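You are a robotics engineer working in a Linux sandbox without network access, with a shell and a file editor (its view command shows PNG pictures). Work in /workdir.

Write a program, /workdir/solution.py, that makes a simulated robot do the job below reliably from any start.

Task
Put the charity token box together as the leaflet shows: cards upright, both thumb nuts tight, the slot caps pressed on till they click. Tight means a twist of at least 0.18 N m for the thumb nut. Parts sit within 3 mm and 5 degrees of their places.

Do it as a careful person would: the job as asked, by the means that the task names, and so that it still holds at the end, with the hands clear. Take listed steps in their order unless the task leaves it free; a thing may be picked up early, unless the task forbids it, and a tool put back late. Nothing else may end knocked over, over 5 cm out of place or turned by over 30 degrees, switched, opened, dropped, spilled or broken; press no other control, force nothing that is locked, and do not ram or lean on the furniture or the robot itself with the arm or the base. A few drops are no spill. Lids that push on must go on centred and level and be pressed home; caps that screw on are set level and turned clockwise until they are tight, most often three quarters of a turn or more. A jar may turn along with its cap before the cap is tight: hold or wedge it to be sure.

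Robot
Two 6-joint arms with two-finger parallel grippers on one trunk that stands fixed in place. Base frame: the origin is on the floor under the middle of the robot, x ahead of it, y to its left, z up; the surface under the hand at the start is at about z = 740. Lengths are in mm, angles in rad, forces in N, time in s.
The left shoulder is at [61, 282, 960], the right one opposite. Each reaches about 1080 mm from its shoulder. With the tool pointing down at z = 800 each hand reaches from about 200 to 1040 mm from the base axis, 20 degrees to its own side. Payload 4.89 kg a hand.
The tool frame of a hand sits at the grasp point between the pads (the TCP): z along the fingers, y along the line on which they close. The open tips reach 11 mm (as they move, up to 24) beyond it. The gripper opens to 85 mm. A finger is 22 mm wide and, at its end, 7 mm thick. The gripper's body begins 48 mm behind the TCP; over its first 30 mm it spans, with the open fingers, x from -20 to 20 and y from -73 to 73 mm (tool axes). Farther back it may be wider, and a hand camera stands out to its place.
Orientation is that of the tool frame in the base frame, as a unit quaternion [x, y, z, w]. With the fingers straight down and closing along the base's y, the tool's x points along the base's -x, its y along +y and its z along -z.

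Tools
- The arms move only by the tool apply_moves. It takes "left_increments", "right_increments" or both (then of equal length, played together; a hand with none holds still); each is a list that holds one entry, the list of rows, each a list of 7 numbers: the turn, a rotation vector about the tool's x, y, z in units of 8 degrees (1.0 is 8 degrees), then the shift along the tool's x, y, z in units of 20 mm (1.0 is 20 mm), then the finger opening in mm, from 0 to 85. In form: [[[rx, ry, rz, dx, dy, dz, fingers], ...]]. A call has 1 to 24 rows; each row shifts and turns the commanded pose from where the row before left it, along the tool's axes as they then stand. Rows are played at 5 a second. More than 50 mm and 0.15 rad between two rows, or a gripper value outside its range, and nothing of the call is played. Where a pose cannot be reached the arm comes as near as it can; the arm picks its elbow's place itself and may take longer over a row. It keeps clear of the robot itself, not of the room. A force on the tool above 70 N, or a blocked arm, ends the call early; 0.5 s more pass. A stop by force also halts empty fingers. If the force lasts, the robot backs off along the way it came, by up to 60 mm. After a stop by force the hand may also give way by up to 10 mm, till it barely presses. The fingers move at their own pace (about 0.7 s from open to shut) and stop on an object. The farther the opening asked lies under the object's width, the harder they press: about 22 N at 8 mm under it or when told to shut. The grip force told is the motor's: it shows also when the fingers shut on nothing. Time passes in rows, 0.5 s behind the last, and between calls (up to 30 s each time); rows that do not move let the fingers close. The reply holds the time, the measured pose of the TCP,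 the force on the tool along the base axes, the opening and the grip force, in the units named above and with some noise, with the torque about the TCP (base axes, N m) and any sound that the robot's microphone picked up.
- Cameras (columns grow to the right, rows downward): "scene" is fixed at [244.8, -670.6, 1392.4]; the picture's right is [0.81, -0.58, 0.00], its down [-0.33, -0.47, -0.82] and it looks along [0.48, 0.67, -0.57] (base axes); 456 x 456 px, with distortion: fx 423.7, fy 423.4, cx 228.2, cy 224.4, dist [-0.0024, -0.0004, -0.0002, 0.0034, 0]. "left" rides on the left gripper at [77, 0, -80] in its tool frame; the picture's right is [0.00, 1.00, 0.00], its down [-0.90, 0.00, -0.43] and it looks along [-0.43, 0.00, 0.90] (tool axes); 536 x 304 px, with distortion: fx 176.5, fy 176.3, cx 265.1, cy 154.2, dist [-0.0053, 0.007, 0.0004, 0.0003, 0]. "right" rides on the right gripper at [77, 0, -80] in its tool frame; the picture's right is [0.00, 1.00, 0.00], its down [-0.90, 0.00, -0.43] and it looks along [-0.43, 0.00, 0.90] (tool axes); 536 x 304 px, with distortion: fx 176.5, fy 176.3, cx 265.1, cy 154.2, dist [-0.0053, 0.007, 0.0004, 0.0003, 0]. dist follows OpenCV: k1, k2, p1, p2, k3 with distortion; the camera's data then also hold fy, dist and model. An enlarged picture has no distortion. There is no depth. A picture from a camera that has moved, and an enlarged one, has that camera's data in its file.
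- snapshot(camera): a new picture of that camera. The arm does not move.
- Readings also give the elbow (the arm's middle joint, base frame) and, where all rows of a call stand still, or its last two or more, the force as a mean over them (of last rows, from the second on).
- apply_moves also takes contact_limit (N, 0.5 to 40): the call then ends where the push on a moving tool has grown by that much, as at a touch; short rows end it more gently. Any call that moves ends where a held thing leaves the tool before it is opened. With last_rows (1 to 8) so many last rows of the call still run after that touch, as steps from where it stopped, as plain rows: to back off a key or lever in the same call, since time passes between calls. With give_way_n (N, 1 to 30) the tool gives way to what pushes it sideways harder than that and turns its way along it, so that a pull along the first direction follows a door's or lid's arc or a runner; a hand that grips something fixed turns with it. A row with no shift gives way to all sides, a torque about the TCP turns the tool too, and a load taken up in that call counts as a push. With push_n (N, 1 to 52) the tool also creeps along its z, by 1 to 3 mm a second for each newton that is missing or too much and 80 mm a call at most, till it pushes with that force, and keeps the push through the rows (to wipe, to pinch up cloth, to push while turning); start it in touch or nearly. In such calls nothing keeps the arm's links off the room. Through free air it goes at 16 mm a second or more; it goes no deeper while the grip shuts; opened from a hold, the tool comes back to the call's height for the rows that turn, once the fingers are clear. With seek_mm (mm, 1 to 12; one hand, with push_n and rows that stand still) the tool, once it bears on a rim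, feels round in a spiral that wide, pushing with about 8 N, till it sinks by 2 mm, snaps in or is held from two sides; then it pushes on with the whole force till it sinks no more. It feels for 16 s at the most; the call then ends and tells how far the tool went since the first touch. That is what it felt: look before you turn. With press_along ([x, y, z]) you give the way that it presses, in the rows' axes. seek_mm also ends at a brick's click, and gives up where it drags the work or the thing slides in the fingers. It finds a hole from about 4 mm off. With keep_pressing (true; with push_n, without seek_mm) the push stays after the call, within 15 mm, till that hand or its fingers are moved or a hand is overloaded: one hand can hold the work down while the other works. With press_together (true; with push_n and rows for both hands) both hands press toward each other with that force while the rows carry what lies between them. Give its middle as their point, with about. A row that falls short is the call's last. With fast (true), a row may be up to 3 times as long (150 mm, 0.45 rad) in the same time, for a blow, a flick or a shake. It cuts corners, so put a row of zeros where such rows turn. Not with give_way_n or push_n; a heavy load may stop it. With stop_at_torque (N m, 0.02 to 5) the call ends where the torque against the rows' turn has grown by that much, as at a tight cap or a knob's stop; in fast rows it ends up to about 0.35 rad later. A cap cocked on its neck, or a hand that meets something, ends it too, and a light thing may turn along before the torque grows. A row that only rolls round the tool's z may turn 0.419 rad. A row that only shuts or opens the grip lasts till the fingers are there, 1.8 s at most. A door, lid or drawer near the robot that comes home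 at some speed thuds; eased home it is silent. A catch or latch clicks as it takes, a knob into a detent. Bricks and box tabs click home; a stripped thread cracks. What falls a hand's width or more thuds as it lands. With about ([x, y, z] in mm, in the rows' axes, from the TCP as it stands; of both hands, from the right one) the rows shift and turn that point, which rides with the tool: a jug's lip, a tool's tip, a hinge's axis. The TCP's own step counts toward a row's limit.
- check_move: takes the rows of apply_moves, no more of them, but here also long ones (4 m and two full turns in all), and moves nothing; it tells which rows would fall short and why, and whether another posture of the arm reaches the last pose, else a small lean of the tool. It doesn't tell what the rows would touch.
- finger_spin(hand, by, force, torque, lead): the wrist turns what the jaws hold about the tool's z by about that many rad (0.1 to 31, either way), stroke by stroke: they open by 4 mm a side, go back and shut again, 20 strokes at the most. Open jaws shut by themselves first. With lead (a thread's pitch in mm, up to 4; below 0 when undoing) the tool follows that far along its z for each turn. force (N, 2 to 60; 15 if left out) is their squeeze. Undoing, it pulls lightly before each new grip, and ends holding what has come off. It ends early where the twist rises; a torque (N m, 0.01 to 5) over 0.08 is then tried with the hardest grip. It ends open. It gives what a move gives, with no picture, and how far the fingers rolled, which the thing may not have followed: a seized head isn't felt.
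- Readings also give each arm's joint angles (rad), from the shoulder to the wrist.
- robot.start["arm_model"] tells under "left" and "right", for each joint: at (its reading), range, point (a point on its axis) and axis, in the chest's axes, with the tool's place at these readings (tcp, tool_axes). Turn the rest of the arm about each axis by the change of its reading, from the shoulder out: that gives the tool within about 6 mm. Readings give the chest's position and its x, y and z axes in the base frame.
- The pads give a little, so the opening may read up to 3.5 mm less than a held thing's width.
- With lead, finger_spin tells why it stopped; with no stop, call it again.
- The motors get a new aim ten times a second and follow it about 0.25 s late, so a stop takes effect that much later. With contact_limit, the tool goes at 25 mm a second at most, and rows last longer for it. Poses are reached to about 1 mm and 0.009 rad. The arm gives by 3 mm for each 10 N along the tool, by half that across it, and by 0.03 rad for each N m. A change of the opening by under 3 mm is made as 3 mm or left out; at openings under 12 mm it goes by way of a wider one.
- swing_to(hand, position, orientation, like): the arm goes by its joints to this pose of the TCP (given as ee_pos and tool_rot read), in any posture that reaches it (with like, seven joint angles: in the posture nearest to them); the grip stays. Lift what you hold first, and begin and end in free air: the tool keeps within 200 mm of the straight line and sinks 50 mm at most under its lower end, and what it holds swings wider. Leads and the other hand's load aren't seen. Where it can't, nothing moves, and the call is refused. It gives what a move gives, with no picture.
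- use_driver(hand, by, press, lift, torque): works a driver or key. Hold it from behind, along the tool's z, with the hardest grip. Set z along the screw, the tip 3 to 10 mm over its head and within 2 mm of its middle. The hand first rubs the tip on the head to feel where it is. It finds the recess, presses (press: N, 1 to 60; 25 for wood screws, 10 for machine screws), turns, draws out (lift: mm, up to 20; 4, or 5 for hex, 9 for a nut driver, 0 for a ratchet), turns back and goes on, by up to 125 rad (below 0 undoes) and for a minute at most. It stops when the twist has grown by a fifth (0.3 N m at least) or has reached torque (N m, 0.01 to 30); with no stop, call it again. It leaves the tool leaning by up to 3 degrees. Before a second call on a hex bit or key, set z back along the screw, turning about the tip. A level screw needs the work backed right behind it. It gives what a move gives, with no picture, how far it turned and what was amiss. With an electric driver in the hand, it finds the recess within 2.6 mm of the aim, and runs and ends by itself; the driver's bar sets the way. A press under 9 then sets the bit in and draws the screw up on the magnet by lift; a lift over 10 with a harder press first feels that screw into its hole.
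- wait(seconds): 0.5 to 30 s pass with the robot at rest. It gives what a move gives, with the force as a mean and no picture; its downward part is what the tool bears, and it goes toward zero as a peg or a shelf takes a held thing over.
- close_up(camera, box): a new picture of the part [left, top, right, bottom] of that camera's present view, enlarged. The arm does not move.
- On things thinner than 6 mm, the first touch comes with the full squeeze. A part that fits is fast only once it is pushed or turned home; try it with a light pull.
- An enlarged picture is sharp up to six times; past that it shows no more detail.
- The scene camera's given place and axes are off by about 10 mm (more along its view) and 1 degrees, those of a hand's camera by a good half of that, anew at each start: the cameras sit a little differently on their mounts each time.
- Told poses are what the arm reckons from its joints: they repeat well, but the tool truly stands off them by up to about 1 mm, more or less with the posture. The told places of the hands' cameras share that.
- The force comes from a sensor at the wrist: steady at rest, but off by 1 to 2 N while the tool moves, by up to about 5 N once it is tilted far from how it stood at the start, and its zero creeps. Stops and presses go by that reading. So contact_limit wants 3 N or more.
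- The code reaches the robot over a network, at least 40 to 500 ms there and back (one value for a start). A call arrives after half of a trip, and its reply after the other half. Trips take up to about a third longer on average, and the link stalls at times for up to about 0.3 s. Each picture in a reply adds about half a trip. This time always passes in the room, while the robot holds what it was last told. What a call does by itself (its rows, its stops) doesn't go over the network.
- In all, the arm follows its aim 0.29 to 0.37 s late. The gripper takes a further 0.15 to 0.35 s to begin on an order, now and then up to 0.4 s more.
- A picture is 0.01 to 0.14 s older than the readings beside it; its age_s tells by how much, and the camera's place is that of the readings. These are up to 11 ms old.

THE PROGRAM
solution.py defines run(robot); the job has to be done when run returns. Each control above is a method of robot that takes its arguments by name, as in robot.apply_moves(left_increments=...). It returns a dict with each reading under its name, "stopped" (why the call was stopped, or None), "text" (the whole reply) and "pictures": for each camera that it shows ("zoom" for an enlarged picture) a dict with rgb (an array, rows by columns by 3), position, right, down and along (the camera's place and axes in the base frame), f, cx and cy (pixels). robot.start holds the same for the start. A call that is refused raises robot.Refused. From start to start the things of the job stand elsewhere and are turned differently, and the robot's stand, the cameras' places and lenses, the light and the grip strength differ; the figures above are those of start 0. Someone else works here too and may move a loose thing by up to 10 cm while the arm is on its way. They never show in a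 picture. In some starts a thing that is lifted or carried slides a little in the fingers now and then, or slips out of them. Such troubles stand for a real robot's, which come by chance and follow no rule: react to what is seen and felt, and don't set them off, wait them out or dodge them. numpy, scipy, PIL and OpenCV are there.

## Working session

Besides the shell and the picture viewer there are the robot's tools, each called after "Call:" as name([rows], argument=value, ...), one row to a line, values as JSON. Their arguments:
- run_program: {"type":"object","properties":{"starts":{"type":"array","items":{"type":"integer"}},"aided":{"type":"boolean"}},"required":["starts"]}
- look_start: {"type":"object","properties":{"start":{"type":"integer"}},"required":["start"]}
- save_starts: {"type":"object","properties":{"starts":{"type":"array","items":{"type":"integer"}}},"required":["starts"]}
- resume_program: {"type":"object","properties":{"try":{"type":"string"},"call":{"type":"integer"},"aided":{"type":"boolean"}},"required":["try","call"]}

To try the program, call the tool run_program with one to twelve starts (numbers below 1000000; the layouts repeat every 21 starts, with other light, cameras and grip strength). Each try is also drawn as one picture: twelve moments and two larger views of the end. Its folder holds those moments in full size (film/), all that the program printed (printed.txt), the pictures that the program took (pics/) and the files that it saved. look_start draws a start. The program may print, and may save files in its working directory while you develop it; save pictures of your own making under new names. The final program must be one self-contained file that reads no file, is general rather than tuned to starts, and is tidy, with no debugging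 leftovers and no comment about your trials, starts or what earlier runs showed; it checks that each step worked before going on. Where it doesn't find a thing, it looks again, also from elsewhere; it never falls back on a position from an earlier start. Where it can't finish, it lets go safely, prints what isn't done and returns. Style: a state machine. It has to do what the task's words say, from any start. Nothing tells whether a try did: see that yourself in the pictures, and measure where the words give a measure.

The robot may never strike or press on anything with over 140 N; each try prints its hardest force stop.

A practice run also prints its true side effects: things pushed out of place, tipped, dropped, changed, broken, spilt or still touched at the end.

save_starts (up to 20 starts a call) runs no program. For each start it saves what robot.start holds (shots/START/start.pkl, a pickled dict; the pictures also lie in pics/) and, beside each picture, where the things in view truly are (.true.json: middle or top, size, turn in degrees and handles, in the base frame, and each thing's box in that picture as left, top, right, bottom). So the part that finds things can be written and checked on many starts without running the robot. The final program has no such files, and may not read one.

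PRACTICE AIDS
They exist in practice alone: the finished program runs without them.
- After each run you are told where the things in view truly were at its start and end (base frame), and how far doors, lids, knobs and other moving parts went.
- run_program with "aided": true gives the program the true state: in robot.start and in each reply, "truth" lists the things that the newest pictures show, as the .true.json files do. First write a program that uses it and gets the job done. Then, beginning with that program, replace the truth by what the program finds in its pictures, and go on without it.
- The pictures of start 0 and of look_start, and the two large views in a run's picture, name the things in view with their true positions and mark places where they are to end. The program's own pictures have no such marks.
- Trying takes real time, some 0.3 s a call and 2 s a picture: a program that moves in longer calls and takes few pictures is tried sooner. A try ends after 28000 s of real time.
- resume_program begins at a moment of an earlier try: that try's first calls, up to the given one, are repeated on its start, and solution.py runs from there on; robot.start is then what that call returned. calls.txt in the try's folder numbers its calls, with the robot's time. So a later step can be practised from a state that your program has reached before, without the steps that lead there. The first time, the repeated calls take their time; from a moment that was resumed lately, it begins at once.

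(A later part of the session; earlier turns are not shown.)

```bash
cd /workdir/dev/src; cat p6_job.py | head -520
```

```text
# ----------------------------------------------------------------------------------- the job

IN_HAND = (3.0, 0.7, 3.0, 0.01, 0.08, 0.02)     # how far a held part may be off, in tool axes
UNSLID = (0.5, 0.7, 0.5, 0.01, 0.005, 0.02)     # and one that is known not to have slid
ASKEW = (3.0, 0.7, 3.0, 0.05, 0.08, 0.05)       # and a fallen card, taken by its edges
NEARBY = (3.0, 3.0, 3.0, 0.05, 0.05, 0.05)
TIGHTEN_TO = 0.3                                # N m; the job asks for 0.18 at least
PITCH = 1.0                                     # of the studs' thread
TOP = 6                                         # the top plate's number among the places
MOST_TRIES = 60                                 # plans and insertions for any one place
SURVEY_YAWS = (0, 60, -60)                      # of the tool, in surveys that follow each other


class Trouble(Exception):
    """The job can't be finished."""


class Job:
    """The state machine: each state is a method that returns the next state.

    At first:              survey > calibrate > take_stock > choose
    To fill a place:       choose > locate > pick > carry > align > insert > (tighten) > check
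    To move a part aside:  choose > locate > pick > (unscrew) > carry > set_down
    For a cap that is in:  choose > press > (reverse_plate)
    For a card that leans: choose > straighten > inspect
    For a lost part:       scan > search > (survey > search) > inspect
    At last:               inspect > choose > finish
    """

    def __init__(self, robot):
        self.link = Link(robot)
        self.arms = [Arm(self.link, side) for side in ("left", "right")]
        self.places = leaflet()
        self.parts = [Part(place.shape, place.colour) for place in self.places]
        self.base, self.rack = Part(BASE, "green"), Part(RACK, "black")
        self.arm = self.arms[0]         # the arm at work
        self.place = self.places[0]     # the place being filled
        self.plan = None
        self.held = None                # the plan's part in the tool frame, while it is held
        self.views = []                 # the newest wide pictures
        self.table = None               # map of the table top
        self.ground = None              # map of the heights of what is not a known part
        self.lost = None                # the part that is sought
        self.lost_at = None             # the point where it was last
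        self.surveys = 0                # made for what is sought
        self.failed = []                # tool poses at which a grip failed
        self.reversals = 0              # how often the plate has been turned round

    def run(self):
        state = self.survey
        while state:
            try:
                state = state()
            except (Trouble, self.link.robot.Refused) as trouble:
                print("Can't go on:", trouble)
                state = None if state == self.finish else self.finish
        faults = [f"the {place.name} {place.fault}" for place in self.places if place.fault]
        print(f"Not done: {'; '.join(faults)}." if faults else "The token box is put together.")

    # ---- what is known

    def loose(self):
        placed = [place.part for place in self.places]
        return [part for part in self.parts if part not in placed]

    def known(self):
        """The things that stand free on the table and are not lost."""
        return [thing for thing in [self.rack] + self.loose() if thing.pose]

    def seat(self, place):
        return self.base.pose @ place.seat

    def on_a_seat(self, part):
        return any(np.linalg.norm(part.pose.p - self.seat(place).p) < part.shape.entry
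                   for place in self.places if place.shape is part.shape and part.pose.tilt < 0.1)

    def built(self, base, above=0):
        """The solids of the filled places above a height on the base, which has that pose."""
        return [(base @ place.seat)(place.shape.corners)
                for place in self.places if place.part and place.seat.p[2] > above]

    def relief(self, part, later=False):
        """All that is in the part's way now, or at the worst later when its turn has come."""
        shapes = [place.shape for place in self.places]
        earlier = shapes[:shapes.index(part.shape)] if later else []
        solids = [thing.corners for thing in self.known()
                  if thing is not part and thing.shape not in earlier]
        solids += [self.base.pose(solid) for solid in BASE_SOLIDS] + self.built(self.base.pose)
        solids += [self.seat(place).raised(10)(place.shape.corners) for place in self.places
                   if later and place.shape in (*earlier, part.shape)]
        return Relief(self.table, self.ground, solids)

    def is_new(self, part, pose):
        """Whether a find is none of the other things of that shape."""
        others = [thing.middle for thing in self.parts
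                  if thing.pose and thing is not part and thing.shape is part.shape]
        return all(np.linalg.norm(pose(part.shape.middle) - other) > 15 for other in others)

    def notice(self, views, things):
        """Brings the things' poses up to date from the views and returns those that were seen."""
        seen, missed = [], []
        for thing in things:
            if thing.pose and not any(view.shows(thing.middle) for view in views):
                continue
            pose, support = refit(views, thing, 4) if thing.pose else (None, 0)
            fallen = thing.pose and thing.pose.tilt > 0.2       # takes a closer look than this
            (seen if support >= SURE or fallen else missed).append(thing)
            if support >= 0.7:
                thing.pose = pose
        views = [view.without(self.built(self.base.pose)) for view in views]
        for thing in missed:
            for pose in find(views, self.table, thing.shape, thing.colour):
                near = not thing.pose or np.linalg.norm(pose.p - thing.pose.p) < 130
                if near and self.is_new(thing, pose):
                    thing.pose = pose
                    seen.append(thing)
                    break
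        return seen

    def chart_paper(self):
        """Maps the leaflet, which is white and not the top plate, as an obstacle."""
        paper = np.uint8(footprint(self.views, "white", [TABLE + 10])[0] > 0.6)
        for part in self.parts:
            if part.pose and part.shape is PLATE:
                fill(paper, (part.pose(prism(oblong(340, 100), 0))[:, :2] - MAP_ORIGIN) / CELL, 0)
        paper = cv2.morphologyEx(cv2.morphologyEx(paper, cv2.MORPH_CLOSE, disc(25)),
                                 cv2.MORPH_OPEN, disc(10))
        self.ground = TABLE + 130 * np.float32(paper)

    def count_try(self):
        self.place.tries += 1
        if self.place.tries > MOST_TRIES:
            raise Trouble(f"all tries at the {self.place.name} have failed")

    def lose(self, part, point):
        """Notes that the part has to be sought round that point, and returns the state for it."""
        part.pose, self.lost, self.lost_at = None, part, np.r_[point[:2], TABLE]
        return self.scan

    # ---- planning

    def planner(self, part, later=False):
        return Planner(self.arms, self.relief(part, later), part, self.on_a_seat(part), self.failed)

    def plan_for(self, place):
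        """The cheapest way to fill the place, by way of a free spot if there is no other."""
        planners = [self.planner(part) for part in self.known() if part.is_like(place)]
        plans = [planner.towards(self.seat(place), place) for planner in planners]
        if not any(plans):
            plans = [planner.relay(self.seat(place), place) for planner in planners]
        return min(filter(None, plans), key=lambda plan: plan.cost, default=None)

    def plan_aside(self, part):
        """A plan that puts the part on a free spot for later."""
        place = min((place for place in self.places if part.is_like(place)),
                    key=lambda place: np.linalg.norm(self.seat(place).p - part.middle))
        return self.planner(part).relay(self.seat(place), place)

    def plan_ahead(self):
        """A plan to fetch a part that could not be reached once the tubes are in."""
        hemmed_in = (part for part in self.known() if part.shape in (PLATE, NUT, CAP)
                     and not self.planner(part, later=True).picks)
        return next(filter(None, map(self.plan_aside, hemmed_in)), None)

    # ---- looking

    @property
    def other_arm(self):
        return next(arm for arm in self.arms if arm is not self.arm)

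    def use(self, arm):
        """Makes it the arm at work and sends the other out of the way."""
        self.arm = arm
        self.other_arm.park()

    def use_nearest(self, point):
        self.use(min(self.arms, key=lambda arm: np.linalg.norm(point - arm.shoulder)
                     - 100 * (arm is self.arm)))

    def view_from(self, point, distance, roll, slant=0, takes_in=None):
        """A picture of the point; the tool's roll and slant are in degrees."""
        arm = self.arm
        arm.asked = arm.asked if self.held else 85.0
        arm.travel(arm.aloft(arm.viewpoint(point, distance, deg(roll), deg(slant))))
        return arm.look(takes_in)

    def views_round(self, point, shape):
        """Enlarged pictures from three sides of a part near the point."""
        reach = np.linalg.norm(shape.corners - shape.middle, axis=1).max() + 25
        takes_in = point + reach * np.r_[np.eye(3), -np.eye(3)]
        return [self.view_from(point, 300, roll, 15, takes_in) for roll in (-115, 0, 115)]

    def close_view(self, pose, margin=12.0):
        """A picture of the plan's part at that pose, from where the arm is."""
        corners = self.plan.part.shape.corners
        return self.arm.look(pose(corners + margin * np.sign(corners - corners.mean(0))))

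    def bare(self, view, built):
        """The view less what these solids, the loose things and a held part cover."""
        tool = view.tool if view.arm is self.arm else self.arm.pose
        return view.without(built + [thing.corners for thing in self.known()]
                            + [tool(self.arm.load)] * bool(self.held))

    def watch_box(self):
        """Has the resting arm look at the box: its picture, or None if the box may have moved."""
        base, hand = self.base.pose, finger_blocks(self.arm.read("opening")) + body_blocks(85)
        view = self.other_arm.look(base(AROUND_BOX))
        view = view.without(self.arm.pose(block(*ranges)) for ranges in hand)
        seen, support = fit([self.bare(view, self.built(base))], BASE, "green", base, 8, level(8))
        unmoved = support >= 0.6 and np.abs(seen(BASE.corners) - base(BASE.corners)).max() < 6
        return view if unmoved or self.place.inspected else None

    def measure_box(self, views):
        """Finds the box's base in the views; tells whether it is there."""
        old, found = self.base.pose, []
        for pose in [old] + likely_places(views, self.table, BASE, "green", 2):
            pose = Pose(pose.p, spin(old.yaw + wrap(pose.yaw - old.yaw, np.pi)))
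            for reach in (16, 4):
                pose, support = fit([self.bare(view, self.built(pose)) for view in views],
                                    SOCKETS, "green", pose, reach, level(30))
            found.append((support, pose))
        support, pose = max(found, key=lambda find: find[0])
        if support >= SURE:
            self.base.pose = Pose([*pose.p[:2], TABLE], spin(pose.yaw))
        return support >= SURE

    def measure_seat(self, view):
        """The place's seat as a close picture of the base, or of the top plate, shows it."""
        base, top = self.base.pose, self.places[TOP]
        shape, colour, seat = (PLATE, "white", top.seat) if top.part else (SOCKETS, "green", Pose())
        pose, support = fit([self.bare(view, self.built(base, seat.p[2]))], shape, colour,
                            base @ seat, 2, level(0.7))
        return (pose @ seat.inverse() if support >= SURE else base) @ self.place.seat

    def measure_held(self, view, slides=(5, 10, 15, 20), slack=IN_HAND):
        """The held part's pose; it may have slid down in the fingers by about so much."""
        part, tool = self.plan.part, self.arm.pose
        best, to_beat = tool @ self.held, 0.35
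        for slid in (0, *slides):
            pose, support = fit([view], part.shape, part.colour, (tool @ self.held).raised(-slid),
                                4, slack, tool @ Pose([0, 0, 10]))
            if support >= to_beat:
                best, to_beat = pose, support + 0.15
        return best

    def measure_card(self, view, side):
        """The held card's pose. Its own hand sees it edge-on; a slide shows only from the side."""
        if self.plan.hold is not BY_ITS_FACES:
            return self.measure_held(view, slack=ASKEW)
        seen = self.measure_held(side)
        change = (self.arm.pose @ self.held).inverse() @ seen
        if slid := abs(change.p[2]) > 3 or change.tilt > deg(2.5):
            self.hold(seen)
        cards = [place.part.corners for place in self.places if place.part and place.shape is CARD]
        return self.measure_held(view.without(cards), (), IN_HAND if slid else UNSLID)

    def measure_placed(self, views, place):
        """The resting pose that the place's part is within 3 mm and 5 degrees of, if any."""
        shape = place.shape
        above = self.built(self.base.pose, place.seat.p[2] + shape.height)
        views = [view.without(above) for view in views]
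        rests = [self.seat(place) @ Pose(R=turn([tilt, 0, 0])) for tilt in shape.tilts]
        pose, support = max((fit(views, shape, place.colour, rest, 4, NEARBY,
                                 rest @ Pose(shape.middle)) for rest in rests), key=lambda f: f[1])
        for rest in rests if support >= (0.3 if shape is TUBE else SURE) else ():
            off = rest.inverse() @ pose
            angle = off.tilt if shape.ways == ANY_YAW else np.linalg.norm(rotvec(off.R))
            if angle < deg(5) and np.linalg.norm(off(shape.middle) - shape.middle) < 3:
                return rest
        return None

    # ---- holding

    def hold(self, pose):
        """Notes the pose of the part in the fingers, or with None that they are empty."""
        self.held = pose and self.arm.pose.inverse() @ pose
        self.arm.load = self.held(self.plan.part.shape.points) if pose else NOTHING

    def holding(self):
        return abs(self.arm.read("opening") - self.plan.hold.width) <= 3

    def tool_for(self, goal):
        """The tool's pose, within reach, that brings the held part to the goal."""
        R = self.arm.eased(goal @ self.plan.turn @ self.held.inverse()).R
        return Pose(goal.p - R @ self.held.p, R)

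    def bring(self, tool):
        self.arm.follow(self.relief(self.plan.part).low_route(self.arm, tool))

    def lower(self, tool, start, limit):
        """Goes from that height down to the pose, and a little past it; tells if it touched."""
        for gap in (5, 0):
            self.arm.move(tool.raised(start + gap), step=4)
        return bool(self.arm.move(tool.raised(-5), step=2, contact_limit=limit))

    def withdraw(self):
        """Opens the fingers a little and draws them off the part."""
        arm, hold = self.arm, self.plan.hold
        if self.held:
            self.plan.part.pose = arm.pose @ self.held
            self.hold(None)
        arm.grip(max(arm.asked, hold.width + hold.parting))
        arm.move(backed_off(arm.pose, self.plan.part.corners), step=15)

    def put_back(self):
        """Leaves the held part where it was taken from."""
        tool = self.plan.part.pose @ self.held.inverse()
        self.bring(tool.raised(25))
        self.lower(tool.raised(-5), 25, 4)
        self.hold(None)
        self.withdraw()

    def slipped(self):
        """Notes that the part has left the fingers, and returns the state that seeks it."""
        point = (self.arm.pose @ self.held)(self.plan.part.shape.middle)
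        self.hold(None)
        self.arm.move(self.arm.aloft(self.arm.pose))
        return self.lose(self.plan.part, point)

    # ---- states

    def survey(self):
        """Takes pictures of the whole table."""
        if self.surveys == len(SURVEY_YAWS):
            raise Trouble("a part of the box is nowhere to be seen")
        yaw, self.views = deg(SURVEY_YAWS[self.surveys]), []
        self.surveys += 1
        for arm in self.arms:
            self.use(arm)
            arm.asked = 85.0
            for x, y, lean in ((730, 430, 0), (900, 430, 10), (900, 140, 10), (730, 140, 0)):
                R = turn([0, -deg(lean), 0]) @ spin(yaw * arm.sign) @ DOWN
                arm.travel(Pose([x, 40 + y * arm.sign, 1050], R))
                self.views.append(arm.look())
        return self.search if self.base.pose else self.calibrate

    def calibrate(self):
        """Finds the box's base and fits each camera's mount to views of it from all round."""
        self.table = table_top(self.views)
        guesses = likely_places(self.views, self.table, BASE, "green", 1)
        if not guesses:
            return self.survey
        pose = guesses[0]
        for arm in reversed(self.arms):
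            self.use(arm)
            views = [view for view in self.views if view.arm is arm]
            for distance, roll, slant in ((300, -135, 0), (380, -80, 0), (280, -30, 0),
                                          (310, 30, 25), (380, 80, 0), (300, 135, 0)):
                views.append(self.view_from(pose.p, distance, roll, slant, pose(AROUND_BOX)))
            arm.park()
            views.append(arm.look(pose(AROUND_BOX)))
            for reach in (20, 8):
                pose, support = fit(views, BASE, "green", Pose([*pose.p[:2], TABLE], pose.R), reach,
                                    (30, 30, 0.3, 1e-4, 1e-4, 0.3), calibrate=arm)
            if support < 0.65:
                arm.mount = Pose()
                return self.survey
        self.base.pose = oriented(views, BASE, Pose([*pose.p[:2], TABLE], spin(pose.yaw)))
        return self.take_stock

    def take_stock(self):
        """Finds all that is loose in the survey."""
        self.notice(self.views, [self.rack] + self.parts)
        self.chart_paper()
        self.surveys = 0
        return self.choose

    def choose(self):
        """Plans the next move."""
        self.place = next((place for place in self.places if not place.done), None)
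        if not self.place:
            return self.finish
        if self.place.part:
            return self.press if self.place.shape is CAP else self.straighten
        self.count_try()
        wanted = [part for part in self.loose() if part.is_like(self.place)]
        for part in wanted + [part for part in self.loose() if part.shape is TUBE]:
            if not part.pose:
                return self.lose(part, self.base.pose.p)
        on_top = [part for part in self.known()
                  if part.shape in (NUT, CAP) and part.middle[2] > TABLE + SHOULDER]
        if self.place.shape is PLATE and on_top:
            part = on_top[-1]
            self.plan = self.plan_aside(part)
        else:
            part = wanted[self.place.tries % len(wanted)]
            self.plan = self.place.shape is TUBE and self.plan_ahead() or self.plan_for(self.place)
        return self.locate if self.plan else self.lose(part, part.middle)

    def locate(self):
        """Looks at the part, its neighbours and the box, and plans anew if any has moved."""
        part = self.plan.part
        before = {thing: thing.middle for thing in self.known()}
        tool = part.pose @ self.plan.grip
        self.use(self.plan.arm)
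        view = self.view_from(part.pose.p, 340, np.degrees(self.arm.posture(tool.p, tool.R)[1]))
        if part not in self.notice([view], list(before)):
            self.failed.append(tool)
            return self.lose(part, part.middle)
        if not self.watch_box():
            return self.inspect
        moved = any(np.linalg.norm(thing.middle - middle) > 5 for thing, middle in before.items())
        return self.choose if moved else self.pick

    def inspect(self):
        """Looks from three sides where the box stands and whether all that is in it sits right."""
        self.count_try()
        if self.held and self.plan.part.shape is not CARD:
            self.put_back()
        views = [self.view_from(self.base.pose.p, 400, roll + 25 * (self.place.tries % 3 - 1))
                 for roll in (-90, 0, 90)]
        if not self.measure_box(views):
            return self.inspect
        self.place.inspected = True
        in_the_way = any(part.shape is TUBE for part in self.loose())   # of straightening a card
        for place in (place for place in reversed(self.places) if place.part):
            part = place.part
            part.pose = self.seat(place)
            if part.shape in (TUBE, PLATE) and self.built(self.base.pose, place.seat.p[2]):
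                continue
            part.pose = (self.measure_placed(views, place)
                         or self.measure_placed(self.views_round(part.middle, part.shape), place))
            if not part.pose:
                place.vacate()
            elif part.shape is CARD and not (in_the_way or self.held):
                place.mark("is not upright" if part.pose.tilt > deg(5) else None)
        return self.carry if self.held else self.choose

    def scan(self):
        """Takes pictures from three sides of where the lost part was last."""
        self.use_nearest(self.lost_at)
        self.views = [self.view_from(self.lost_at, 400, roll) for roll in (-90, 0, 90)]
        self.surveys = 0
        return self.search

    def search(self):
        """Looks closely at patches of the lost part's colour till one is the part."""
        part = self.lost
        self.notice(self.views, self.known())
        others = [thing.corners for thing in self.parts + [self.rack]
                  if thing.pose and thing.colour == part.colour]
        views = [view.without(others) for view in self.views]
        found = patches(views, self.table & (self.ground <= TABLE), part, TABLE)
        if part.shape in (NUT, CAP, PLATE):
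            found += patches(views, self.relief(part).heights > self.ground + 100, part,
                             TABLE + SHOULDER)
        found.sort(key=lambda hit: np.linalg.norm(hit[0] - self.lost_at) / 600 - min(hit[1], 1))
        for point, _ in found[:3]:
            self.use_nearest(point)
            above = self.built(self.base.pose, point[2] - TABLE + 50)
            views = [view.without(others + above)
                     for view in self.views_round(point + 20 * UP, part.shape)]
            pose, support = find_fallen(views, self.table, part.shape, part.colour, point)
            if support >= SURE and self.is_new(part, pose):
                part.pose = pose
                return self.inspect
        return self.survey

    def pick(self):
        """Measures the part from close by, takes it and checks its width."""
        arm, plan = self.arm, self.plan
        part, tool = plan.part, plan.part.pose @ plan.grip
        arm.asked = plan.hold.width + plan.hold.gap
        arm.travel(backed_off(tool, part.corners))
        pose, support = refit([self.close_view(part.pose)], part, 5)
        alike = part.shape is PLATE and part is not self.lost   # it half fits a hole farther on
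        if support >= (0.8 if alike else SURE):
            part.pose, tool = pose, pose @ plan.grip
            arm.move(backed_off(tool, part.corners, 5))
            arm.move(tool, step=5, contact_limit=6)
            if np.linalg.norm(arm.pose.p - tool.p) < 3:
                arm.grip(max(plan.hold.width - 12, 0))
        if not self.holding():
            self.failed.append(tool)
            self.withdraw()
            return self.lose(part, part.middle)
        self.hold(pose)
        self.link.heard = ""
        if part.shape is NUT and self.on_a_seat(part):
            return self.tighten if np.linalg.norm(pose.p - plan.goal.p) < NUT.play else self.unscrew
        return self.carry

    def carry(self):
        """Takes the part to just over its goal."""
        plan = self.plan
        if plan.place:
            plan.goal = self.seat(plan.place)
        self.bring(self.tool_for(plan.goal).raised(plan.part.shape.entry * bool(plan.place) + 18))
        if not self.holding():
            return self.slipped()
        return self.align if plan.place else self.set_down

    def set_down(self):
        """Stands the part on its free spot."""
        part = self.plan.part
        self.hold(self.measure_held(self.close_view(self.arm.pose @ self.held, 20)))
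        self.lower(self.tool_for(self.plan.goal).raised(-5), 13, 4)
        if not self.holding():
            return self.slipped()
        self.withdraw()
        if self.plan.goal.tilt > deg(5):
            return self.lose(part, part.middle)
        part.pose = Pose([*part.pose.p[:2], TABLE], spin(part.pose.yaw))
        return self.choose

    def align(self):
        """Measures the held part and its seat."""
        self.count_try()
        side = self.watch_box()
        if not side:
            return self.inspect
        view = self.close_view(self.arm.pose @ self.held, 20)
        self.plan.goal = self.measure_seat(view)
        is_card = self.place.shape is CARD
        self.hold(self.measure_card(view, side) if is_card else self.measure_held(view))
        return self.insert

    def insert(self):
        """Lowers the part into its place under a force limit and checks how deep it went."""
```

```bash
cd /workdir/dev/src; sed -n 520,630p p6_job.py; cat p5_plan.py
```

```text
        """Lowers the part into its place under a force limit and checks how deep it went."""
        arm, place, shape = self.arm, self.place, self.place.shape
        spiral = spin(2.4 * place.misses) @ [0.55 * np.sqrt(max(place.misses - 1, 0) % 16), 0, 0]
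        tool = self.tool_for(self.plan.goal).shifted(spiral)
        touched = self.lower(tool, shape.entry + 3, 3.5 if shape is CARD else 5)
        if self.holding() and arm.pose.p[2] - tool.p[2] > shape.play and shape is not CARD:
            arm.push(8, rows=3, seek_mm=3)      # a card would turn in the fingers under this push
        if not self.holding():
            return self.slipped()
        if not touched or arm.pose.p[2] - tool.p[2] > shape.play:
            place.misses += 1
            arm.move(tool.raised(shape.entry + 14), step=15)
            if not self.holding():
                return self.slipped()
            return self.align if place.misses % 5 else self.inspect
        if shape is NUT:
            return self.tighten
        self.withdraw()
        return self.check

    def tighten(self):
        """Runs the nut down its stud till the twist says that it is tight."""
        arm, seat = self.arm, self.plan.goal
        width = self.plan.hold.width
        point = np.r_[arm.pose.p[:2], seat.p[2] + fingertip(width) + 7]     # tips off the plate
        for _ in range(6):
            reply = self.link.call("finger_spin", hand=arm.side, by=25, force=15,
                                   torque=TIGHTEN_TO, lead=PITCH)
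            arm.grip(width + 13)
            if tight := "torque asked for" in reply["text"]:
                break
            arm.move(Pose(point, arm.pose.R), contact_limit=6)
        self.hold(seat)
        self.withdraw()
        return self.check if tight else self.lose(self.plan.part, seat.p)

    def unscrew(self):
        """Runs the nut up its stud till it comes off in the fingers."""
        for _ in range(6):
            self.link.call("finger_spin", hand=self.arm.side, by=-25, force=15,
                           torque=3 * TIGHTEN_TO, lead=-PITCH)
            if self.holding():
                return self.carry
        self.withdraw()
        return self.lose(self.plan.part, self.plan.part.middle)

    def check(self):
        """Looks whether the part sits in its place."""
        place = self.place
        place.part = self.plan.part
        place.mark("has not clicked" if place.shape is CAP else None)
        self.arm.grip(85)
        pose = self.measure_placed([self.close_view(self.plan.goal)], place)
        return self.choose if pose and pose.tilt < deg(5) else self.inspect

    def straighten(self):
        """Stands a leaning card up: the jaws, slanted clear of the plate, close loosely on it."""
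        edge = self.seat(self.place) @ Pose((CARD.height - 5) * UP, turn([deg(30), 0, 0]))
        tool, before = (edge @ Pose((fingertip(10) + gap) * UP, DOWN) for gap in (-3.3, 25))
        self.use_nearest(tool.p)
        self.arm.grip(34)
        self.arm.travel(before)
        if not self.arm.move(tool, step=5, contact_limit=5):
            for opening in (10.5, 10.5, 34):    # the pause lets the card stop rocking
                self.arm.grip(opening)
        self.arm.move(before, step=15)
        return self.inspect

    def press(self):
        """Pushes the cap home with the shut fingers, till it has clicked."""
        arm, place = self.arm, self.place
        top = self.seat(place)(CAP.height * UP)
        R = arm.eased(Pose(top + 45 * UP, spin(arm.bearing(top)) @ DOWN)).R
        tool = Pose(top - fingertip(0) * R[:, 2], R)
        arm.grip(0)
        arm.travel(tool.raised(20))
        for force in (48, 52, 52):
            self.lower(tool, 10, 4)
            arm.push(force, rows=5)
            arm.move(tool.raised(40))       # half of this way only takes the push off the arm
            if "snap" in self.link.heard:
                place.fault = None
                break
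        if self.reversals < 2 and all(other.fault for other in self.places if other.shape is CAP):
            return self.reverse_plate
        place.done = True
        return self.inspect if place is self.places[-1] else self.choose

    def reverse_plate(self):
        """Starts over from the plate: caps click into it one way round only, which doesn't show."""
        self.reversals += 1
        for place in self.places[TOP:]:
            if place.part:
                place.part.pose = self.seat(place) @ Pose(R=spin(np.pi))
                place.vacate()
        return self.choose

    def finish(self):
        """Puts down what is still held and takes both hands away."""
        if self.held and self.holding():
            self.put_back()
        self.arm.park()
        self.other_arm.park()


def run(robot):
    Job(robot).run()

# ---------------------------------------------------------------------------------- planning

LEANS = deg(np.arange(-55, 56, 5))      # of the tool on a part, about its closing axis
MOST_LEAN = deg(63)                     # of the tool from straight down


def cells(points):
    """Row and column in the maps of the table for points."""
    index = np.int32(np.round((points[..., :2] - MAP_ORIGIN) / CELL))
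    return np.clip(index[..., 1], 0, MAP_SIZE[1] - 1), np.clip(index[..., 0], 0, MAP_SIZE[0] - 1)


class Relief:
    """How high things stand on the table, and how near to them an arm would come."""

    MARGINS = ((14, 4.0), (8, 8.0), (4, 25.0), (2, np.inf))     # a gap, the cost of having less

    def __init__(self, table, ground, solids):
        self.table, self.heights = table, ground.copy()
        for corners in sorted(solids, key=lambda c: c[:, 2].max()):
            fill(self.heights, (corners[:, :2] - MAP_ORIGIN) / CELL, corners[:, 2].max())
        self.widened = cache(lambda gap: cv2.dilate(self.heights, disc(gap / CELL)))

    def headroom(self, points, gap):
        """How far the points are above all that is within the gap beside them."""
        return np.min(points[..., 2] - self.widened(gap)[cells(points)], axis=-1)

    def wrist_headroom(self, arm, p, R):
        joints = arm.posture(p, R)[0]
        chain = [*joints, joints[2] + 0.3 * (arm.shoulder - joints[2])]
        return self.headroom(np.stack([a + t * (b - a) for a, b in zip(chain, chain[1:])
                                       for t in np.linspace(0, 1, 7)], axis=-2), 46) - 48

    def hand_cost(self, points):
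        return sum(np.where(self.headroom(points, gap) < min(gap - 2, 2), cost, 0)
                   for gap, cost in self.MARGINS)

    def free_spots(self, shape, lying):
        """Poses on bare table with room for the part lying so, the roomiest and nearest first."""
        room = CELL * ndimage.distance_transform_edt(self.table & (self.heights <= TABLE))
        middles = block(range(600, 900, 20), range(-440, 560, 20), [TABLE])
        distances = np.hypot(middles[:, 0] - 600, 0.6 * middles[:, 1])
        spots = []
        for yaw in range(0, 360 if lying.tilt else 1 if shape.round else 180, 30):
            pose = Pose(-lying(shape.corners)[:, 2].min() * UP, spin(deg(yaw))) @ lying
            gaps = room[cells(pose(shape.points) + middles[:, None])].min(axis=1)
            costs = np.where(gaps >= 22, distances - 4 * np.minimum(gaps, 60), np.inf)
            while np.isfinite(costs.min()):
                middle = middles[costs.argmin()]
                spots.append((costs.min(), pose.shifted(middle)))
                costs[np.linalg.norm(middles - middle, axis=1) < 45] = np.inf
        return [pose for _, pose in sorted(spots, key=lambda spot: spot[0])]

    def low_route(self, arm, goal):
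        """Poses that take a load to the goal close over the table, round or over what is tall."""
        start, body = arm.pose, np.r_[hand_points(round(arm.read("opening"))), arm.load]
        inland = cv2.erode(np.uint8(self.table), disc(50 / CELL))
        routes = []
        for bow in (0, 0.1, -0.1, 0.2, -0.2, 0.35, -0.35, 0.5, -0.5):
            tools = [start] + arm.between(start, goal, 20, bow)
            apart = np.maximum(abs(np.subtract.outer(*[range(len(tools))] * 2)) - 1, 0)
            for _ in range(2):      # a change of height may change the lean
                needed = [tool.p[2] + 25 - min(self.headroom(tool(body), 14),
                                               self.wrist_headroom(arm, tool.p, tool.R) + 10)
                          for tool in tools]
                needed[-1] = max(needed[-1], goal.p[2])
                ramps = np.max(needed - 30 * apart, axis=1)
                heights = np.minimum(np.maximum.accumulate(ramps),
                                     np.maximum.accumulate(ramps[::-1])[::-1])
                tools = [arm.eased(tool.raised(z - tool.p[2])) for tool, z in zip(tools, heights)]
            cost = sum(tool(arm.load)[:, 2].min() - TABLE + 40 + 200 * (not inland[cells(tool.p)])
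                       + 100 * (arm.stretch(tool.p, tool.R) > arm.STRETCH - 3) for tool in tools)
            routes.append((cost, tools))
        tools = min(routes, key=lambda route: route[0])[1]
        return arm.between(start, tools[0], 15) + tools[1:] + arm.between(tools[-1], goal, 20)


@cache
def grips(shape, hold):
    """Tool poses in the part's frame as p and R by lean and yaw, and what each lean costs."""
    height = hold.lying(shape.corners)[:, 2].max()
    frames = [Pose(R=spin(2 * np.pi * k / shape.yaws)) @ hold.lying.inverse()
              @ Pose([hold.offset, 0, 0], spin(hold.yaw)) for k in range(shape.yaws)]
    poses, costs = [], []
    for lean in LEANS:
        tip = hold.depth + 11 * abs(np.sin(lean))
        covered = np.clip(height - tip, 0, 35 * np.cos(lean))
        R = turn([0, -lean, 0]) @ DOWN
        tool = Pose([covered / 2 * np.tan(lean), 0, tip] - fingertip(hold.width) * R[:, 2], R)
        poses.append([frame @ tool for frame in frames])
        costs.append([3 * max(0, 10 - covered) + hold.cost])
    return (np.array([[pose.p for pose in row] for row in poses]),
            np.array([[pose.R for pose in row] for row in poses]), np.array(costs))


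def lean_of(R):
    return np.arccos(np.clip(-R[..., 2, 2], -1, 1))


@dataclass
class Plan:
    cost: float
    arm: Arm
    part: Part
    hold: Hold
    grip: Pose      # the tool in the part's frame
    turn: Pose      # the part in the frame of its goal, by its symmetry
    goal: Pose
    place: Place    # None where the part only goes to a free spot


class Planner:
    """Chooses the arm and the grip that take a part from where it is to a goal."""

    def __init__(self, arms, relief, part, seated=False, failed=()):
        self.arms, self.relief, self.part, self.failed = arms, relief, part, failed
        picks = {(arm, hold): self.costs(arm, hold, part.pose, hold.gap, seated)
                 for arm in arms for hold in part.shape.holds}
        self.picks = {way: costs for way, costs in picks.items() if np.isfinite(costs).any()}

    def costs(self, arm, hold, pose, gap, seated):
        """What it costs the arm to have each of the grips on the part there; inf where it can't."""
        shape = self.part.shape
        p, R, _ = grips(shape, hold)
        able, lift = (lean_of(R) <= shape.lean, 12 + shape.entry) if seated else (True, 12)
        p, R = pose(p), pose.R @ R
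        stretch = np.maximum(arm.stretch(p, R), arm.stretch(p + lift * UP, R))
        if seated and shape is NUT:     # over a stud just out of reach, the nearer arm may ease
            stretch -= max(0, min(a.stretch(pose(55 * UP), DOWN) for a in self.arms) - arm.STRETCH)
        roll, lean = abs(arm.posture(p, R)[1]), lean_of(R)
        wrist = self.relief.wrist_headroom(arm, p, R)
        costs = (np.degrees(lean) / 2 + roll + np.maximum(20 - wrist, 0) / 2
                 + stretch / 200 + np.maximum(stretch - arm.STRETCH + 12, 0) / 3)
        for tool in self.failed:
            costs += 40 * ((np.linalg.norm(p - tool.p, axis=-1) < 20)
                           & (np.linalg.norm(R - tool.R, axis=(-2, -1)) < 0.5))
        able &= (stretch <= arm.STRETCH) & (roll <= arm.ROLL) & (lean <= MOST_LEAN) & (wrist >= 0)
        fingers = hand_points(hold.width)
        hand = np.r_[hand_points(hold.width + gap), fingers[fingers[:, 2] > 0]]
        costs[able] += self.relief.hand_cost(hand @ R[able].transpose(0, 2, 1) + p[able][:, None])
        return np.where(able, costs, np.inf)

    def towards(self, goal, place=None):
        """The cheapest plan that takes the part straight to the goal, if there is any."""
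        shape, best = self.part.shape, None
        for (arm, hold), pick in self.picks.items():
            p, R, weakness = grips(shape, hold)
            leave = self.costs(arm, hold, goal, hold.parting, bool(place))
            for k in range(0, shape.yaws, shape.yaws // shape.ways if place else 1):
                total = pick + weakness + np.roll(leave, -k, axis=1)
                at = np.unravel_index(np.argmin(total), total.shape)
                if total[at] < (best.cost if best else np.inf):
                    best = Plan(total[at], arm, self.part, hold, Pose(p[at], R[at]),
                                Pose(R=spin(2 * np.pi * k / shape.yaws)), goal, place)
        return best

    def relay(self, goal, place):
        """A plan to a free spot from which the goal can be reached.

        A round part that has fallen over and can't be stood up at once is tipped on to its side,
        or laid so that it can be stood up, or at least fetched into the open.
        """
        shape, colour = self.part.shape, self.part.colour
        tilt = np.degrees(self.part.pose.tilt) * shape.round
        tilts = (0, 75, 90, 180) if tilt > 100 else (0, 90) if tilt > 30 else (0,)
        for angle in tilts if self.picks else ():
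            lying = ON_ITS_FACE if shape is CARD else shape.turned([0, deg(angle), 0])
            for spot in self.relief.free_spots(shape, lying)[:100]:
                if not (plan := self.towards(spot)):
                    continue
                onward = Planner(self.arms, self.relief, Part(shape, colour, spot @ plan.turn))
                if angle and (tilt > 100 or onward.towards(Pose([*spot.p[:2], TABLE]))):
                    return plan
                if not angle and onward.towards(goal, place):
                    return plan
        return None
```

```bash
cd /workdir/dev/src; cat p3_shapes.py p2_arm.py
```

```text
# ------------------------------------------------------------------------------------- parts

# A colour is told by the logarithms of red over green, blue over green and brightness, each less
# the bare table's. Its tint weighs log R, G, B so that it falls by about 1 at the part's edge.
COLOURS = {
    "table": (lambda r, b, v: (abs(r) < 0.06) & (abs(b) < 0.07) & (v > -0.5), None),
    "green": (lambda r, b, v: (r < -0.24) & (b < 0.2) & (v < -0.35), (-1.8, 1.2, 0)),
    "red": (lambda r, b, v: r > 0.4, (1.2, -1.2, 0)),
    "yellow": (lambda r, b, v: b < -0.35, (0.3, 0.9, -1.2)),
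    "blue": (lambda r, b, v: (r < -0.22) & (b > 0.33), (-0.5, -0.7, 1.2)),
    "black": (lambda r, b, v: (abs(r) < 0.18) & (abs(b - 0.15) < 0.2) & (v < -0.5), (-1.2, 0, 0)),
    "white": (lambda r, b, v: (b - r > 0.09) & (r > -0.11) & (v > 0), (0, 0, 3.0)),
    "clear": (lambda r, b, v: (abs(r + 0.16) < 0.09) & (b > 0.04) & (abs(v + 0.23) < 0.32),
              (-2.0, -4.0, 6.0)),
}
OPENING = (-0.6, -0.6, -0.6)    # tint of a slot or hole, which is darker than what is round it
ANY_YAW = 24                    # so many yaws stand for all


@dataclass(eq=False)
class Contour:
    """A closed edge in a part's frame: the silhouette of the points, or a loop on one face."""
    points: np.ndarray
    face: int = 0               # 1 for a loop on the top, -1 for one on the underside
    sign: int = 1               # -1 where the part's colour is outside the loop
    tint: tuple = None          # the part's own if left out
    beside: np.ndarray = None   # corners of a piece outside whose silhouette alone it shows


@dataclass(frozen=True)
class Hold:
    """A way to take a part between the jaws."""
    width: float
    depth: float                # height on the lying part down to which the fingers go
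    offset: float = 0.0         # along x
    yaw: float = 0.0            # 0: the jaws close along y
    lying: Pose = Pose()        # the part in the frame in which these are measured
    gap: float = 18.0           # how much wider than the part the jaws open to take it
    parting: float = 10.0       # and to leave it
    cost: float = 0.0           # how much it is avoided


@dataclass(eq=False)
class Shape:
    """A kind of part. Its frame has the origin in the middle of its underside."""
    outline: np.ndarray
    height: float
    contours: list
    holds: tuple = ()
    ways: int = 2               # at how many yaws it fits its place
    lean: float = 0.0           # how far the tool may lean when it sets the part in
    entry: float = 0.0          # height over its seat at which it can first touch
    play: float = 2.8           # height over its seat within which it has surely gone in
    rest: float = 0.0           # height over the table at which it waits
    tilts: tuple = (0.0,)       # about x, at which it can come to rest in its place

    @property
    def corners(self):
        return prism(self.outline, 0, self.height)

    @cached_property
    def points(self):
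        """Points all through the part."""
        rim = np.vstack([np.linspace(a, b, int(np.linalg.norm(b - a) / 15) + 1, endpoint=False)
                         for a, b in zip(self.outline, np.roll(self.outline, 1, axis=0))])
        return prism(np.r_[rim, rim / 2], 0, self.height / 2, self.height)

    @property
    def middle(self):
        return self.height / 2 * UP

    @property
    def round(self):
        return np.ptp(np.linalg.norm(self.outline, axis=1)) < 0.1 and len(self.outline) > 4

    @property
    def yaws(self):
        """At how many yaws round the part a hold is tried."""
        return ANY_YAW if self.round else 2

    def turned(self, by):
        """The pose after a turn about its middle."""
        return Pose(self.middle, turn(by)) @ Pose(-self.middle)


ROW = {"blue": -68.0, "yellow": 0.0, "red": 68.0}   # places along the base, as on the leaflet
STUDS = {"left": -135.0, "right": 135.0}
TUBE_LINE, CARD_LINE = 18.0, -44.0                  # places across the base
FLOOR, RIM, SHOULDER, STUD_TIP = 17.8, 27.5, 116.0, 139.0       # heights on the base

PLATE_OUTLINE = np.array([[149, 14], [106, 30.5], [-106, 30.5], [-149, 14],
                          [-149, -14], [-106, -30.5], [106, -30.5], [149, -14]])
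KNURL = np.r_[prism(circle(13.0), 5), prism(circle(13.85), 6, 16), prism(circle(13.5), 17)]
FLANGE = np.r_[prism(circle(28.5), 6.5, 18), prism(circle(27.7), 19)]
BY_ITS_FACES, ON_ITS_FACE = Hold(4, 24), Pose([0, 25, 2], turn([np.pi / 2, 0, 0]))
SIDELONG, UPTURNED = turn([0, np.pi / 2, 0]), turn([0, np.pi, 0])

BASE = Shape(oblong(300, 120), FLOOR, [Contour(prism(oblong(300, 120), 1, 17))])
SOCKETS = Shape(BASE.outline, FLOOR, BASE.contours + [
    Contour(prism(circle(25.8, x, TUBE_LINE), RIM), face=1, tint=(-1.2, -1.2, -1.2))
    for x in ROW.values()])
BASE_SOLIDS = ([BASE.corners]
               + [prism(circle(30, x, TUBE_LINE), RIM) for x in ROW.values()]
               + [prism(oblong(60, 14, x, CARD_LINE), RIM) for x in ROW.values()]
               + [prism(circle(7, x, TUBE_LINE), STUD_TIP) for x in STUDS.values()])
AROUND_BOX = prism(oblong(350, 170), 10)
RACK = Shape(oblong(40, 116), 16, [Contour(prism(oblong(40, 116), 1, 16))])
CARD = Shape(oblong(50, 4), 50, [Contour(prism(oblong(50, 4), 0, 50))],
             holds=(BY_ITS_FACES, *(Hold(50, 0.5, 0, yaw, ON_ITS_FACE, gap=8, parting=6, cost=200)
                                    for yaw in deg([0, 90, 180, 270]))),
             lean=deg(56), entry=9, play=4.5, rest=5, tilts=(0.0, deg(10), deg(-10)))
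TUBE = Shape(circle(25), 102.6, [Contour(prism(circle(25), 0, 102.6))],
             holds=(Hold(50, 70), Hold(50, 15, lying=Pose([-51, 0, 25], SIDELONG))),
             ways=ANY_YAW, lean=deg(16), entry=10)
PLATE = Shape(PLATE_OUTLINE, 12,
              [Contour(prism(PLATE_OUTLINE, 12), face=1)]
              + [Contour(prism(circle(radius, x), 12), face=1, sign=-1)
                 for radius, places in ((26.1, ROW), (3.6, STUDS)) for x in places.values()],
              holds=(Hold(61, 2.8), *(Hold(20, 2.8, x, np.pi / 2, cost=34) for x in (34, -34))),
              ways=1, lean=deg(41), entry=STUD_TIP - SHOULDER)
NUT = Shape(circle(13.9), 17,
            [Contour(KNURL), Contour(prism(circle(7.5), 0, 5), beside=KNURL),
             Contour(prism(circle(3.15), 17), face=1, tint=OPENING),
             Contour(prism(circle(3.15), 0), face=-1, tint=OPENING)],
            holds=(Hold(27.5, 4.5), Hold(27.5, 2.8), Hold(27.5, 2, lying=Pose(17 * UP, UPTURNED)),
                   Hold(27.5, 5, lying=Pose([-11, 0, 14], SIDELONG)),
                   Hold(17, 5, yaw=np.pi / 2, lying=Pose([-8.5, 0, 14], SIDELONG))),
            ways=ANY_YAW, lean=deg(1), entry=11, play=8)
CAP = Shape(circle(28.5), 19,
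            [Contour(FLANGE), Contour(prism(circle(23), 0, 6.5), beside=FLANGE),
             Contour(prism(oblong(31.5, 3.6), 19), face=1, tint=OPENING),
             Contour(prism(oblong(31.5, 3.6), 0), face=-1, tint=OPENING)],
            holds=(Hold(57, 8.5), Hold(57, 3), Hold(57, 2, lying=Pose(19 * UP, UPTURNED)),
                   Hold(57, 18, lying=Pose([-13, 0, 28.5], SIDELONG))),
            lean=deg(16), entry=5.5)


@dataclass(eq=False)
class Part:
    shape: Shape
    colour: str
    pose: Pose = None       # None while it is lost

    @property
    def middle(self):
        return self.pose(self.shape.middle)

    @property
    def corners(self):
        return self.pose(self.shape.corners)

    def is_like(self, other):
        return (self.shape, self.colour) == (other.shape, other.colour)


@dataclass(eq=False)
class Place:
    """Where a part belongs."""
    name: str
    shape: Shape
    colour: str
    seat: Pose              # in the frame of the box's base
    part: Part = None
    done: bool = False
    fault: str = "is not in its place"
    tries: int = 0
    misses: int = 0         # insertions that did not go deep enough
    inspected: bool = False     # whether the box was looked over while this place was next

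    def mark(self, fault):
        self.done, self.fault = not fault, fault

    def vacate(self):
        self.part = None
        self.mark(Place.fault)


def leaflet():
    """The places in the order in which they are filled."""
    top = SHOULDER + PLATE.height
    return ([Place(f"{colour} card", CARD, colour, Pose([x, CARD_LINE, FLOOR]))
             for colour, x in ROW.items()]
            + [Place(f"tube behind the {colour} card", TUBE, "clear", Pose([x, TUBE_LINE, FLOOR]))
               for colour, x in reversed(ROW.items())]
            + [Place("top plate", PLATE, "white", Pose([0, TUBE_LINE, SHOULDER]))]
            + [Place(f"{side} thumb nut", NUT, "black", Pose([x, TUBE_LINE, top]))
               for side, x in STUDS.items()]
            + [Place(f"{colour} cap", CAP, colour, Pose([x, TUBE_LINE, top - CAP.entry]))
               for colour, x in ROW.items()])


# -------------------------------------------------------------------------------------- arms

def fingertip(opening):
    """How far the fingertips reach beyond the TCP."""
    return np.interp(opening, [0, 10, 28, 50, 60, 72, 85], [24, 24.2, 23.6, 20.9, 19, 15.7, 11])


def finger_blocks(opening):
    """Pads, their backings and the links of both fingers as x, y, z ranges in the tool frame."""
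    w, tip = opening / 2, fingertip(opening)
    one = [((-11, 11), (w, w + 7), (tip - 38, tip)),
           ((-8, 8), (w, w + 13), (tip - 40, tip - 6)),
           ((-14, 14), (w, w + 20), (tip - 56, tip - 32)),
           ((-14, 14), (w, w + 31), (tip - 62, tip - 40))]
    return [(xs, (side * ys[0], side * ys[1]), zs) for xs, ys, zs in one for side in (1, -1)]


def body_blocks(opening):
    """The rest of the hand in the same form."""
    w = 66 + opening / 8.5
    return [((-22, 22), (-55, 55), (-70, -46)),     # palm
            ((-24, 24), (-w, w), (-105, -62)),      # knuckles
            ((-60, 42), (-42, 42), (-190, -72)),    # housing
            ((42, 104), (-24, 24), (-132, -71))]    # camera


NOTHING = np.empty((0, 3))
CAMERA = Pose([77, 0, -80], turn([0, -deg(25.5), 0]) @ spin(deg(90)))   # in the tool frame


@cache
def hand_points(opening):
    """Points all through the hand, in the tool frame."""
    return np.vstack([block(*(np.linspace(a, b, int(abs(b - a) / step) + 2) for a, b in ranges))
                      for blocks, step in ((finger_blocks(opening), 9), (body_blocks(opening), 17))
                      for ranges in blocks])


def backed_off(tool, corners, gap=15):
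    """The tool, drawn up in the plane of its jaws till its tips are that far past the corners."""
    way = UP - tool.R[2, 1] * tool.R[:, 1]
    way /= np.linalg.norm(way)
    tips = tool(block([-11, 11], [0], [fingertip(0)]))
    return tool.shifted(way * (gap + max(25, np.max(corners @ way) - np.min(tips @ way))))


class Arm:
    """One arm: what it can reach, how it moves and what its camera sees."""

    STRETCH = 812       # farthest distance from the shoulder to the first wrist joint
    ROLL = 2.8          # farthest roll of the tool from the arm's plane

    def __init__(self, link, side):
        self.link, self.side = link, side
        self.sign = 1 if side == "left" else -1
        self.shoulder = np.add(link.reading["chest position"], [60, 420 * self.sign, 0])
        self.home = Pose([530, 490 * self.sign, 1060],      # its camera faces the table's middle
                         spin(deg(-56) * self.sign) @ turn([0, deg(-36), 0]) @ DOWN)
        self.lens = link.robot.start["pictures"][side]
        self.mount = Pose()     # the camera's true place in the frame of its told place
        self.asked = 85.0       # the opening last asked for
        self.load = NOTHING     # points of what it holds, in the tool frame

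    def read(self, name):
        return self.link.reading[f"{self.side}_{name}"]

    @property
    def pose(self):
        return Pose(self.read("ee_pos"), Rotation.from_quat(self.read("tool_rot")).as_matrix())

    def posture(self, p, R):
        """For tool poses: the wrist's three joints from the hand inward, and the tool's roll."""
        outer = p - 242 * R[..., 2]
        x, y, _ = np.moveaxis(outer - self.shoulder, -1, 0)
        bearing = np.arctan2(y, x) + self.sign * np.arcsin(134 / np.maximum(np.hypot(x, y), 134))
        across = np.stack([-np.sin(bearing), np.cos(bearing), 0 * bearing], axis=-1)
        ahead = np.cross(R[..., 2], across)
        ahead /= np.linalg.norm(ahead, axis=-1, keepdims=True)
        middle = outer - 100 * ahead
        roll = np.arctan2(-np.sum(R[..., 1] * ahead, -1), -np.sum(R[..., 0] * ahead, -1))
        return (outer, middle, middle + 134 * self.sign * across), roll

    def stretch(self, p, R):
        return np.linalg.norm(self.posture(p, R)[0][2] - self.shoulder, axis=-1)

    def bearing(self, point):
        """The yaw at which the tool is not rolled when it points down at the point."""
        return -self.posture(point, DOWN)[1]

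    def angles(self, tool):
        """The tool's yaw, counted the way the wrist can get there, and its lean as a turn."""
        lean = swing(-UP, tool.R[:, 2])
        about = self.bearing(tool.p) + self.posture(tool.p, tool.R)[1]
        return about + wrap(Pose(R=turn(-lean) @ tool.R @ DOWN).yaw - about), lean

    def outward(self, point):
        """The axis about which the tool leans away from the shoulder."""
        x, y, _ = point - self.shoulder
        return np.array([y, -x, 0]) / np.hypot(x, y)

    def eased(self, tool):
        """The pose, leaning outward and then drawn in as far as it takes to reach it."""
        axis = self.outward(tool.p)
        while (stretch := self.stretch(tool.p, tool.R)) > self.STRETCH:
            leaning = tool.turned(axis * deg(0.5))
            if self.stretch(leaning.p, leaning.R) < stretch - 0.3:
                tool = leaning
            else:
                tool = tool.shifted(np.cross(axis, UP) * 3)
        return tool

    def between(self, start, end, step=45, bow=0.0):
        """Reachable poses one row apart from start to end, bowed aside by a share of the way."""
        (yaw0, lean0), (yaw1, lean1) = self.angles(start), self.angles(end)
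        way, turning = end.p - start.p, np.linalg.norm(lean1 - lean0 + (yaw1 - yaw0) * UP)
        count = int(max(np.linalg.norm(way) * np.hypot(1, 2.2 * bow) / step, turning / 0.13)) + 1
        return [self.eased(Pose(start.p + t * way + bow * np.sin(np.pi * t) * np.cross(way, UP),
                                turn(lean0 + t * (lean1 - lean0))
                                @ spin(yaw0 + t * (yaw1 - yaw0)) @ DOWN))
                for t in np.arange(1, count + 1) / count]

    def play(self, rows, **options):
        rows = [[float(v) for v in row] + [float(self.asked)] for row in rows]
        return self.link.call("apply_moves", **{f"{self.side}_increments": [rows]}, **options)

    def follow(self, poses, **options):
        """Moves through the poses; tells why it stopped early, if it did."""
        rows, last = [], self.pose
        for pose in poses:
            roll, way = rotvec(last.R.T @ pose.R), pose.p - last.p
            count = int(max(np.linalg.norm(roll) / 0.145, np.linalg.norm(way) / 49)) + 1
            for i in range(count):
                axes = last.R @ turn(roll * i / count)
                rows.append(np.r_[roll / deg(8), way @ axes / 20] / count)
            last = pose
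        for first in range(0, len(rows), 24):
            stopped = self.play(rows[first:first + 24], **options)["stopped"]
            if stopped:
                return stopped
        return None

    def move(self, goal, step=45, **options):
        return self.follow(self.between(self.pose, goal, step), **options)

    def aloft(self, tool):
        """The pose, raised till the hand and what it holds are clear of all on the table."""
        lowest = self.eased(tool)(np.r_[hand_points(0.0), self.load])[:, 2].min()
        return tool.raised(max(0.0, CLEAR - lowest))

    def travel(self, goal):
        """Goes up, across and down to the goal."""
        corners = [self.pose, self.aloft(self.pose), self.aloft(goal), goal]
        return self.follow([pose for a, b in zip(corners, corners[1:])
                            for pose in self.between(a, b)])

    def grip(self, opening):
        """Asks for an opening and tells the opening that the fingers came to."""
        self.asked = min(opening, 85.0)
        self.play([np.zeros(6)])
        return self.read("opening")

    def push(self, force, rows, **options):
        """Pushes straight down."""
        down = [float(v) for v in -self.pose.R[2]]
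        self.play(np.zeros((rows, 6)), push_n=force, press_along=down, **options)

    def park(self):
        if np.linalg.norm(self.pose.p - self.home.p) > 10:
            self.travel(self.home)

    def viewpoint(self, point, distance, roll, slant):
        """A pose that has the point in the part of the picture that the fingers leave free."""
        axis, yaw = self.outward(point), self.bearing(point) + np.clip(roll, -2.6, 2.6)
        for angle in deg(np.arange(60)):
            R = turn(axis * angle) @ spin(yaw) @ turn([0, -slant, 0]) @ DOWN
            tool = Pose(point - R @ (CAMERA.p + distance * np.array([-0.2, 0, 0.98])), R)
            if self.stretch(tool.p, tool.R) <= self.STRETCH:
                break
        return self.eased(tool)

    def look(self, points=None):
        """An enlarged picture that takes in the points, or a wide one."""
        height, width = self.lens["rgb"].shape[:2]
        middle, half = np.array([width / 2, 0.0]), 0.32 * width
        if points is not None:
            rays = (self.pose @ CAMERA @ self.mount).inverse()(points)
            pixels = rays[:, :2] / np.maximum(rays[:, 2:], 1) * self.lens["f"]
            pixels = np.clip(pixels + [self.lens["cx"], self.lens["cy"]], 0, [width, height])
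            middle = (pixels.min(0) + pixels.max(0)) / 2
            half = np.clip(np.max(np.ptp(pixels, axis=0) * [1, width / height]) / 2, 50, width / 2)
        half = half * np.array([1, height / width])
        middle = np.clip(middle, half, [width, height] - half)
        box = [int(round(v)) for v in (*(middle - half), *(middle + half))]
        return View(self, self.link.call("close_up", camera=self.side, box=box)["pictures"]["zoom"])


class Link:
    """The calls to the robot, and its newest readings."""

    def __init__(self, robot):
        self.robot, self.reading = robot, robot.start
        self.heard = ""

    def call(self, name, **arguments):
        reply = getattr(self.robot, name)(**arguments)
        if "left_ee_pos" in reply:
            self.reading = reply
        self.heard += str(reply.get("heard") or "")
        return reply
```

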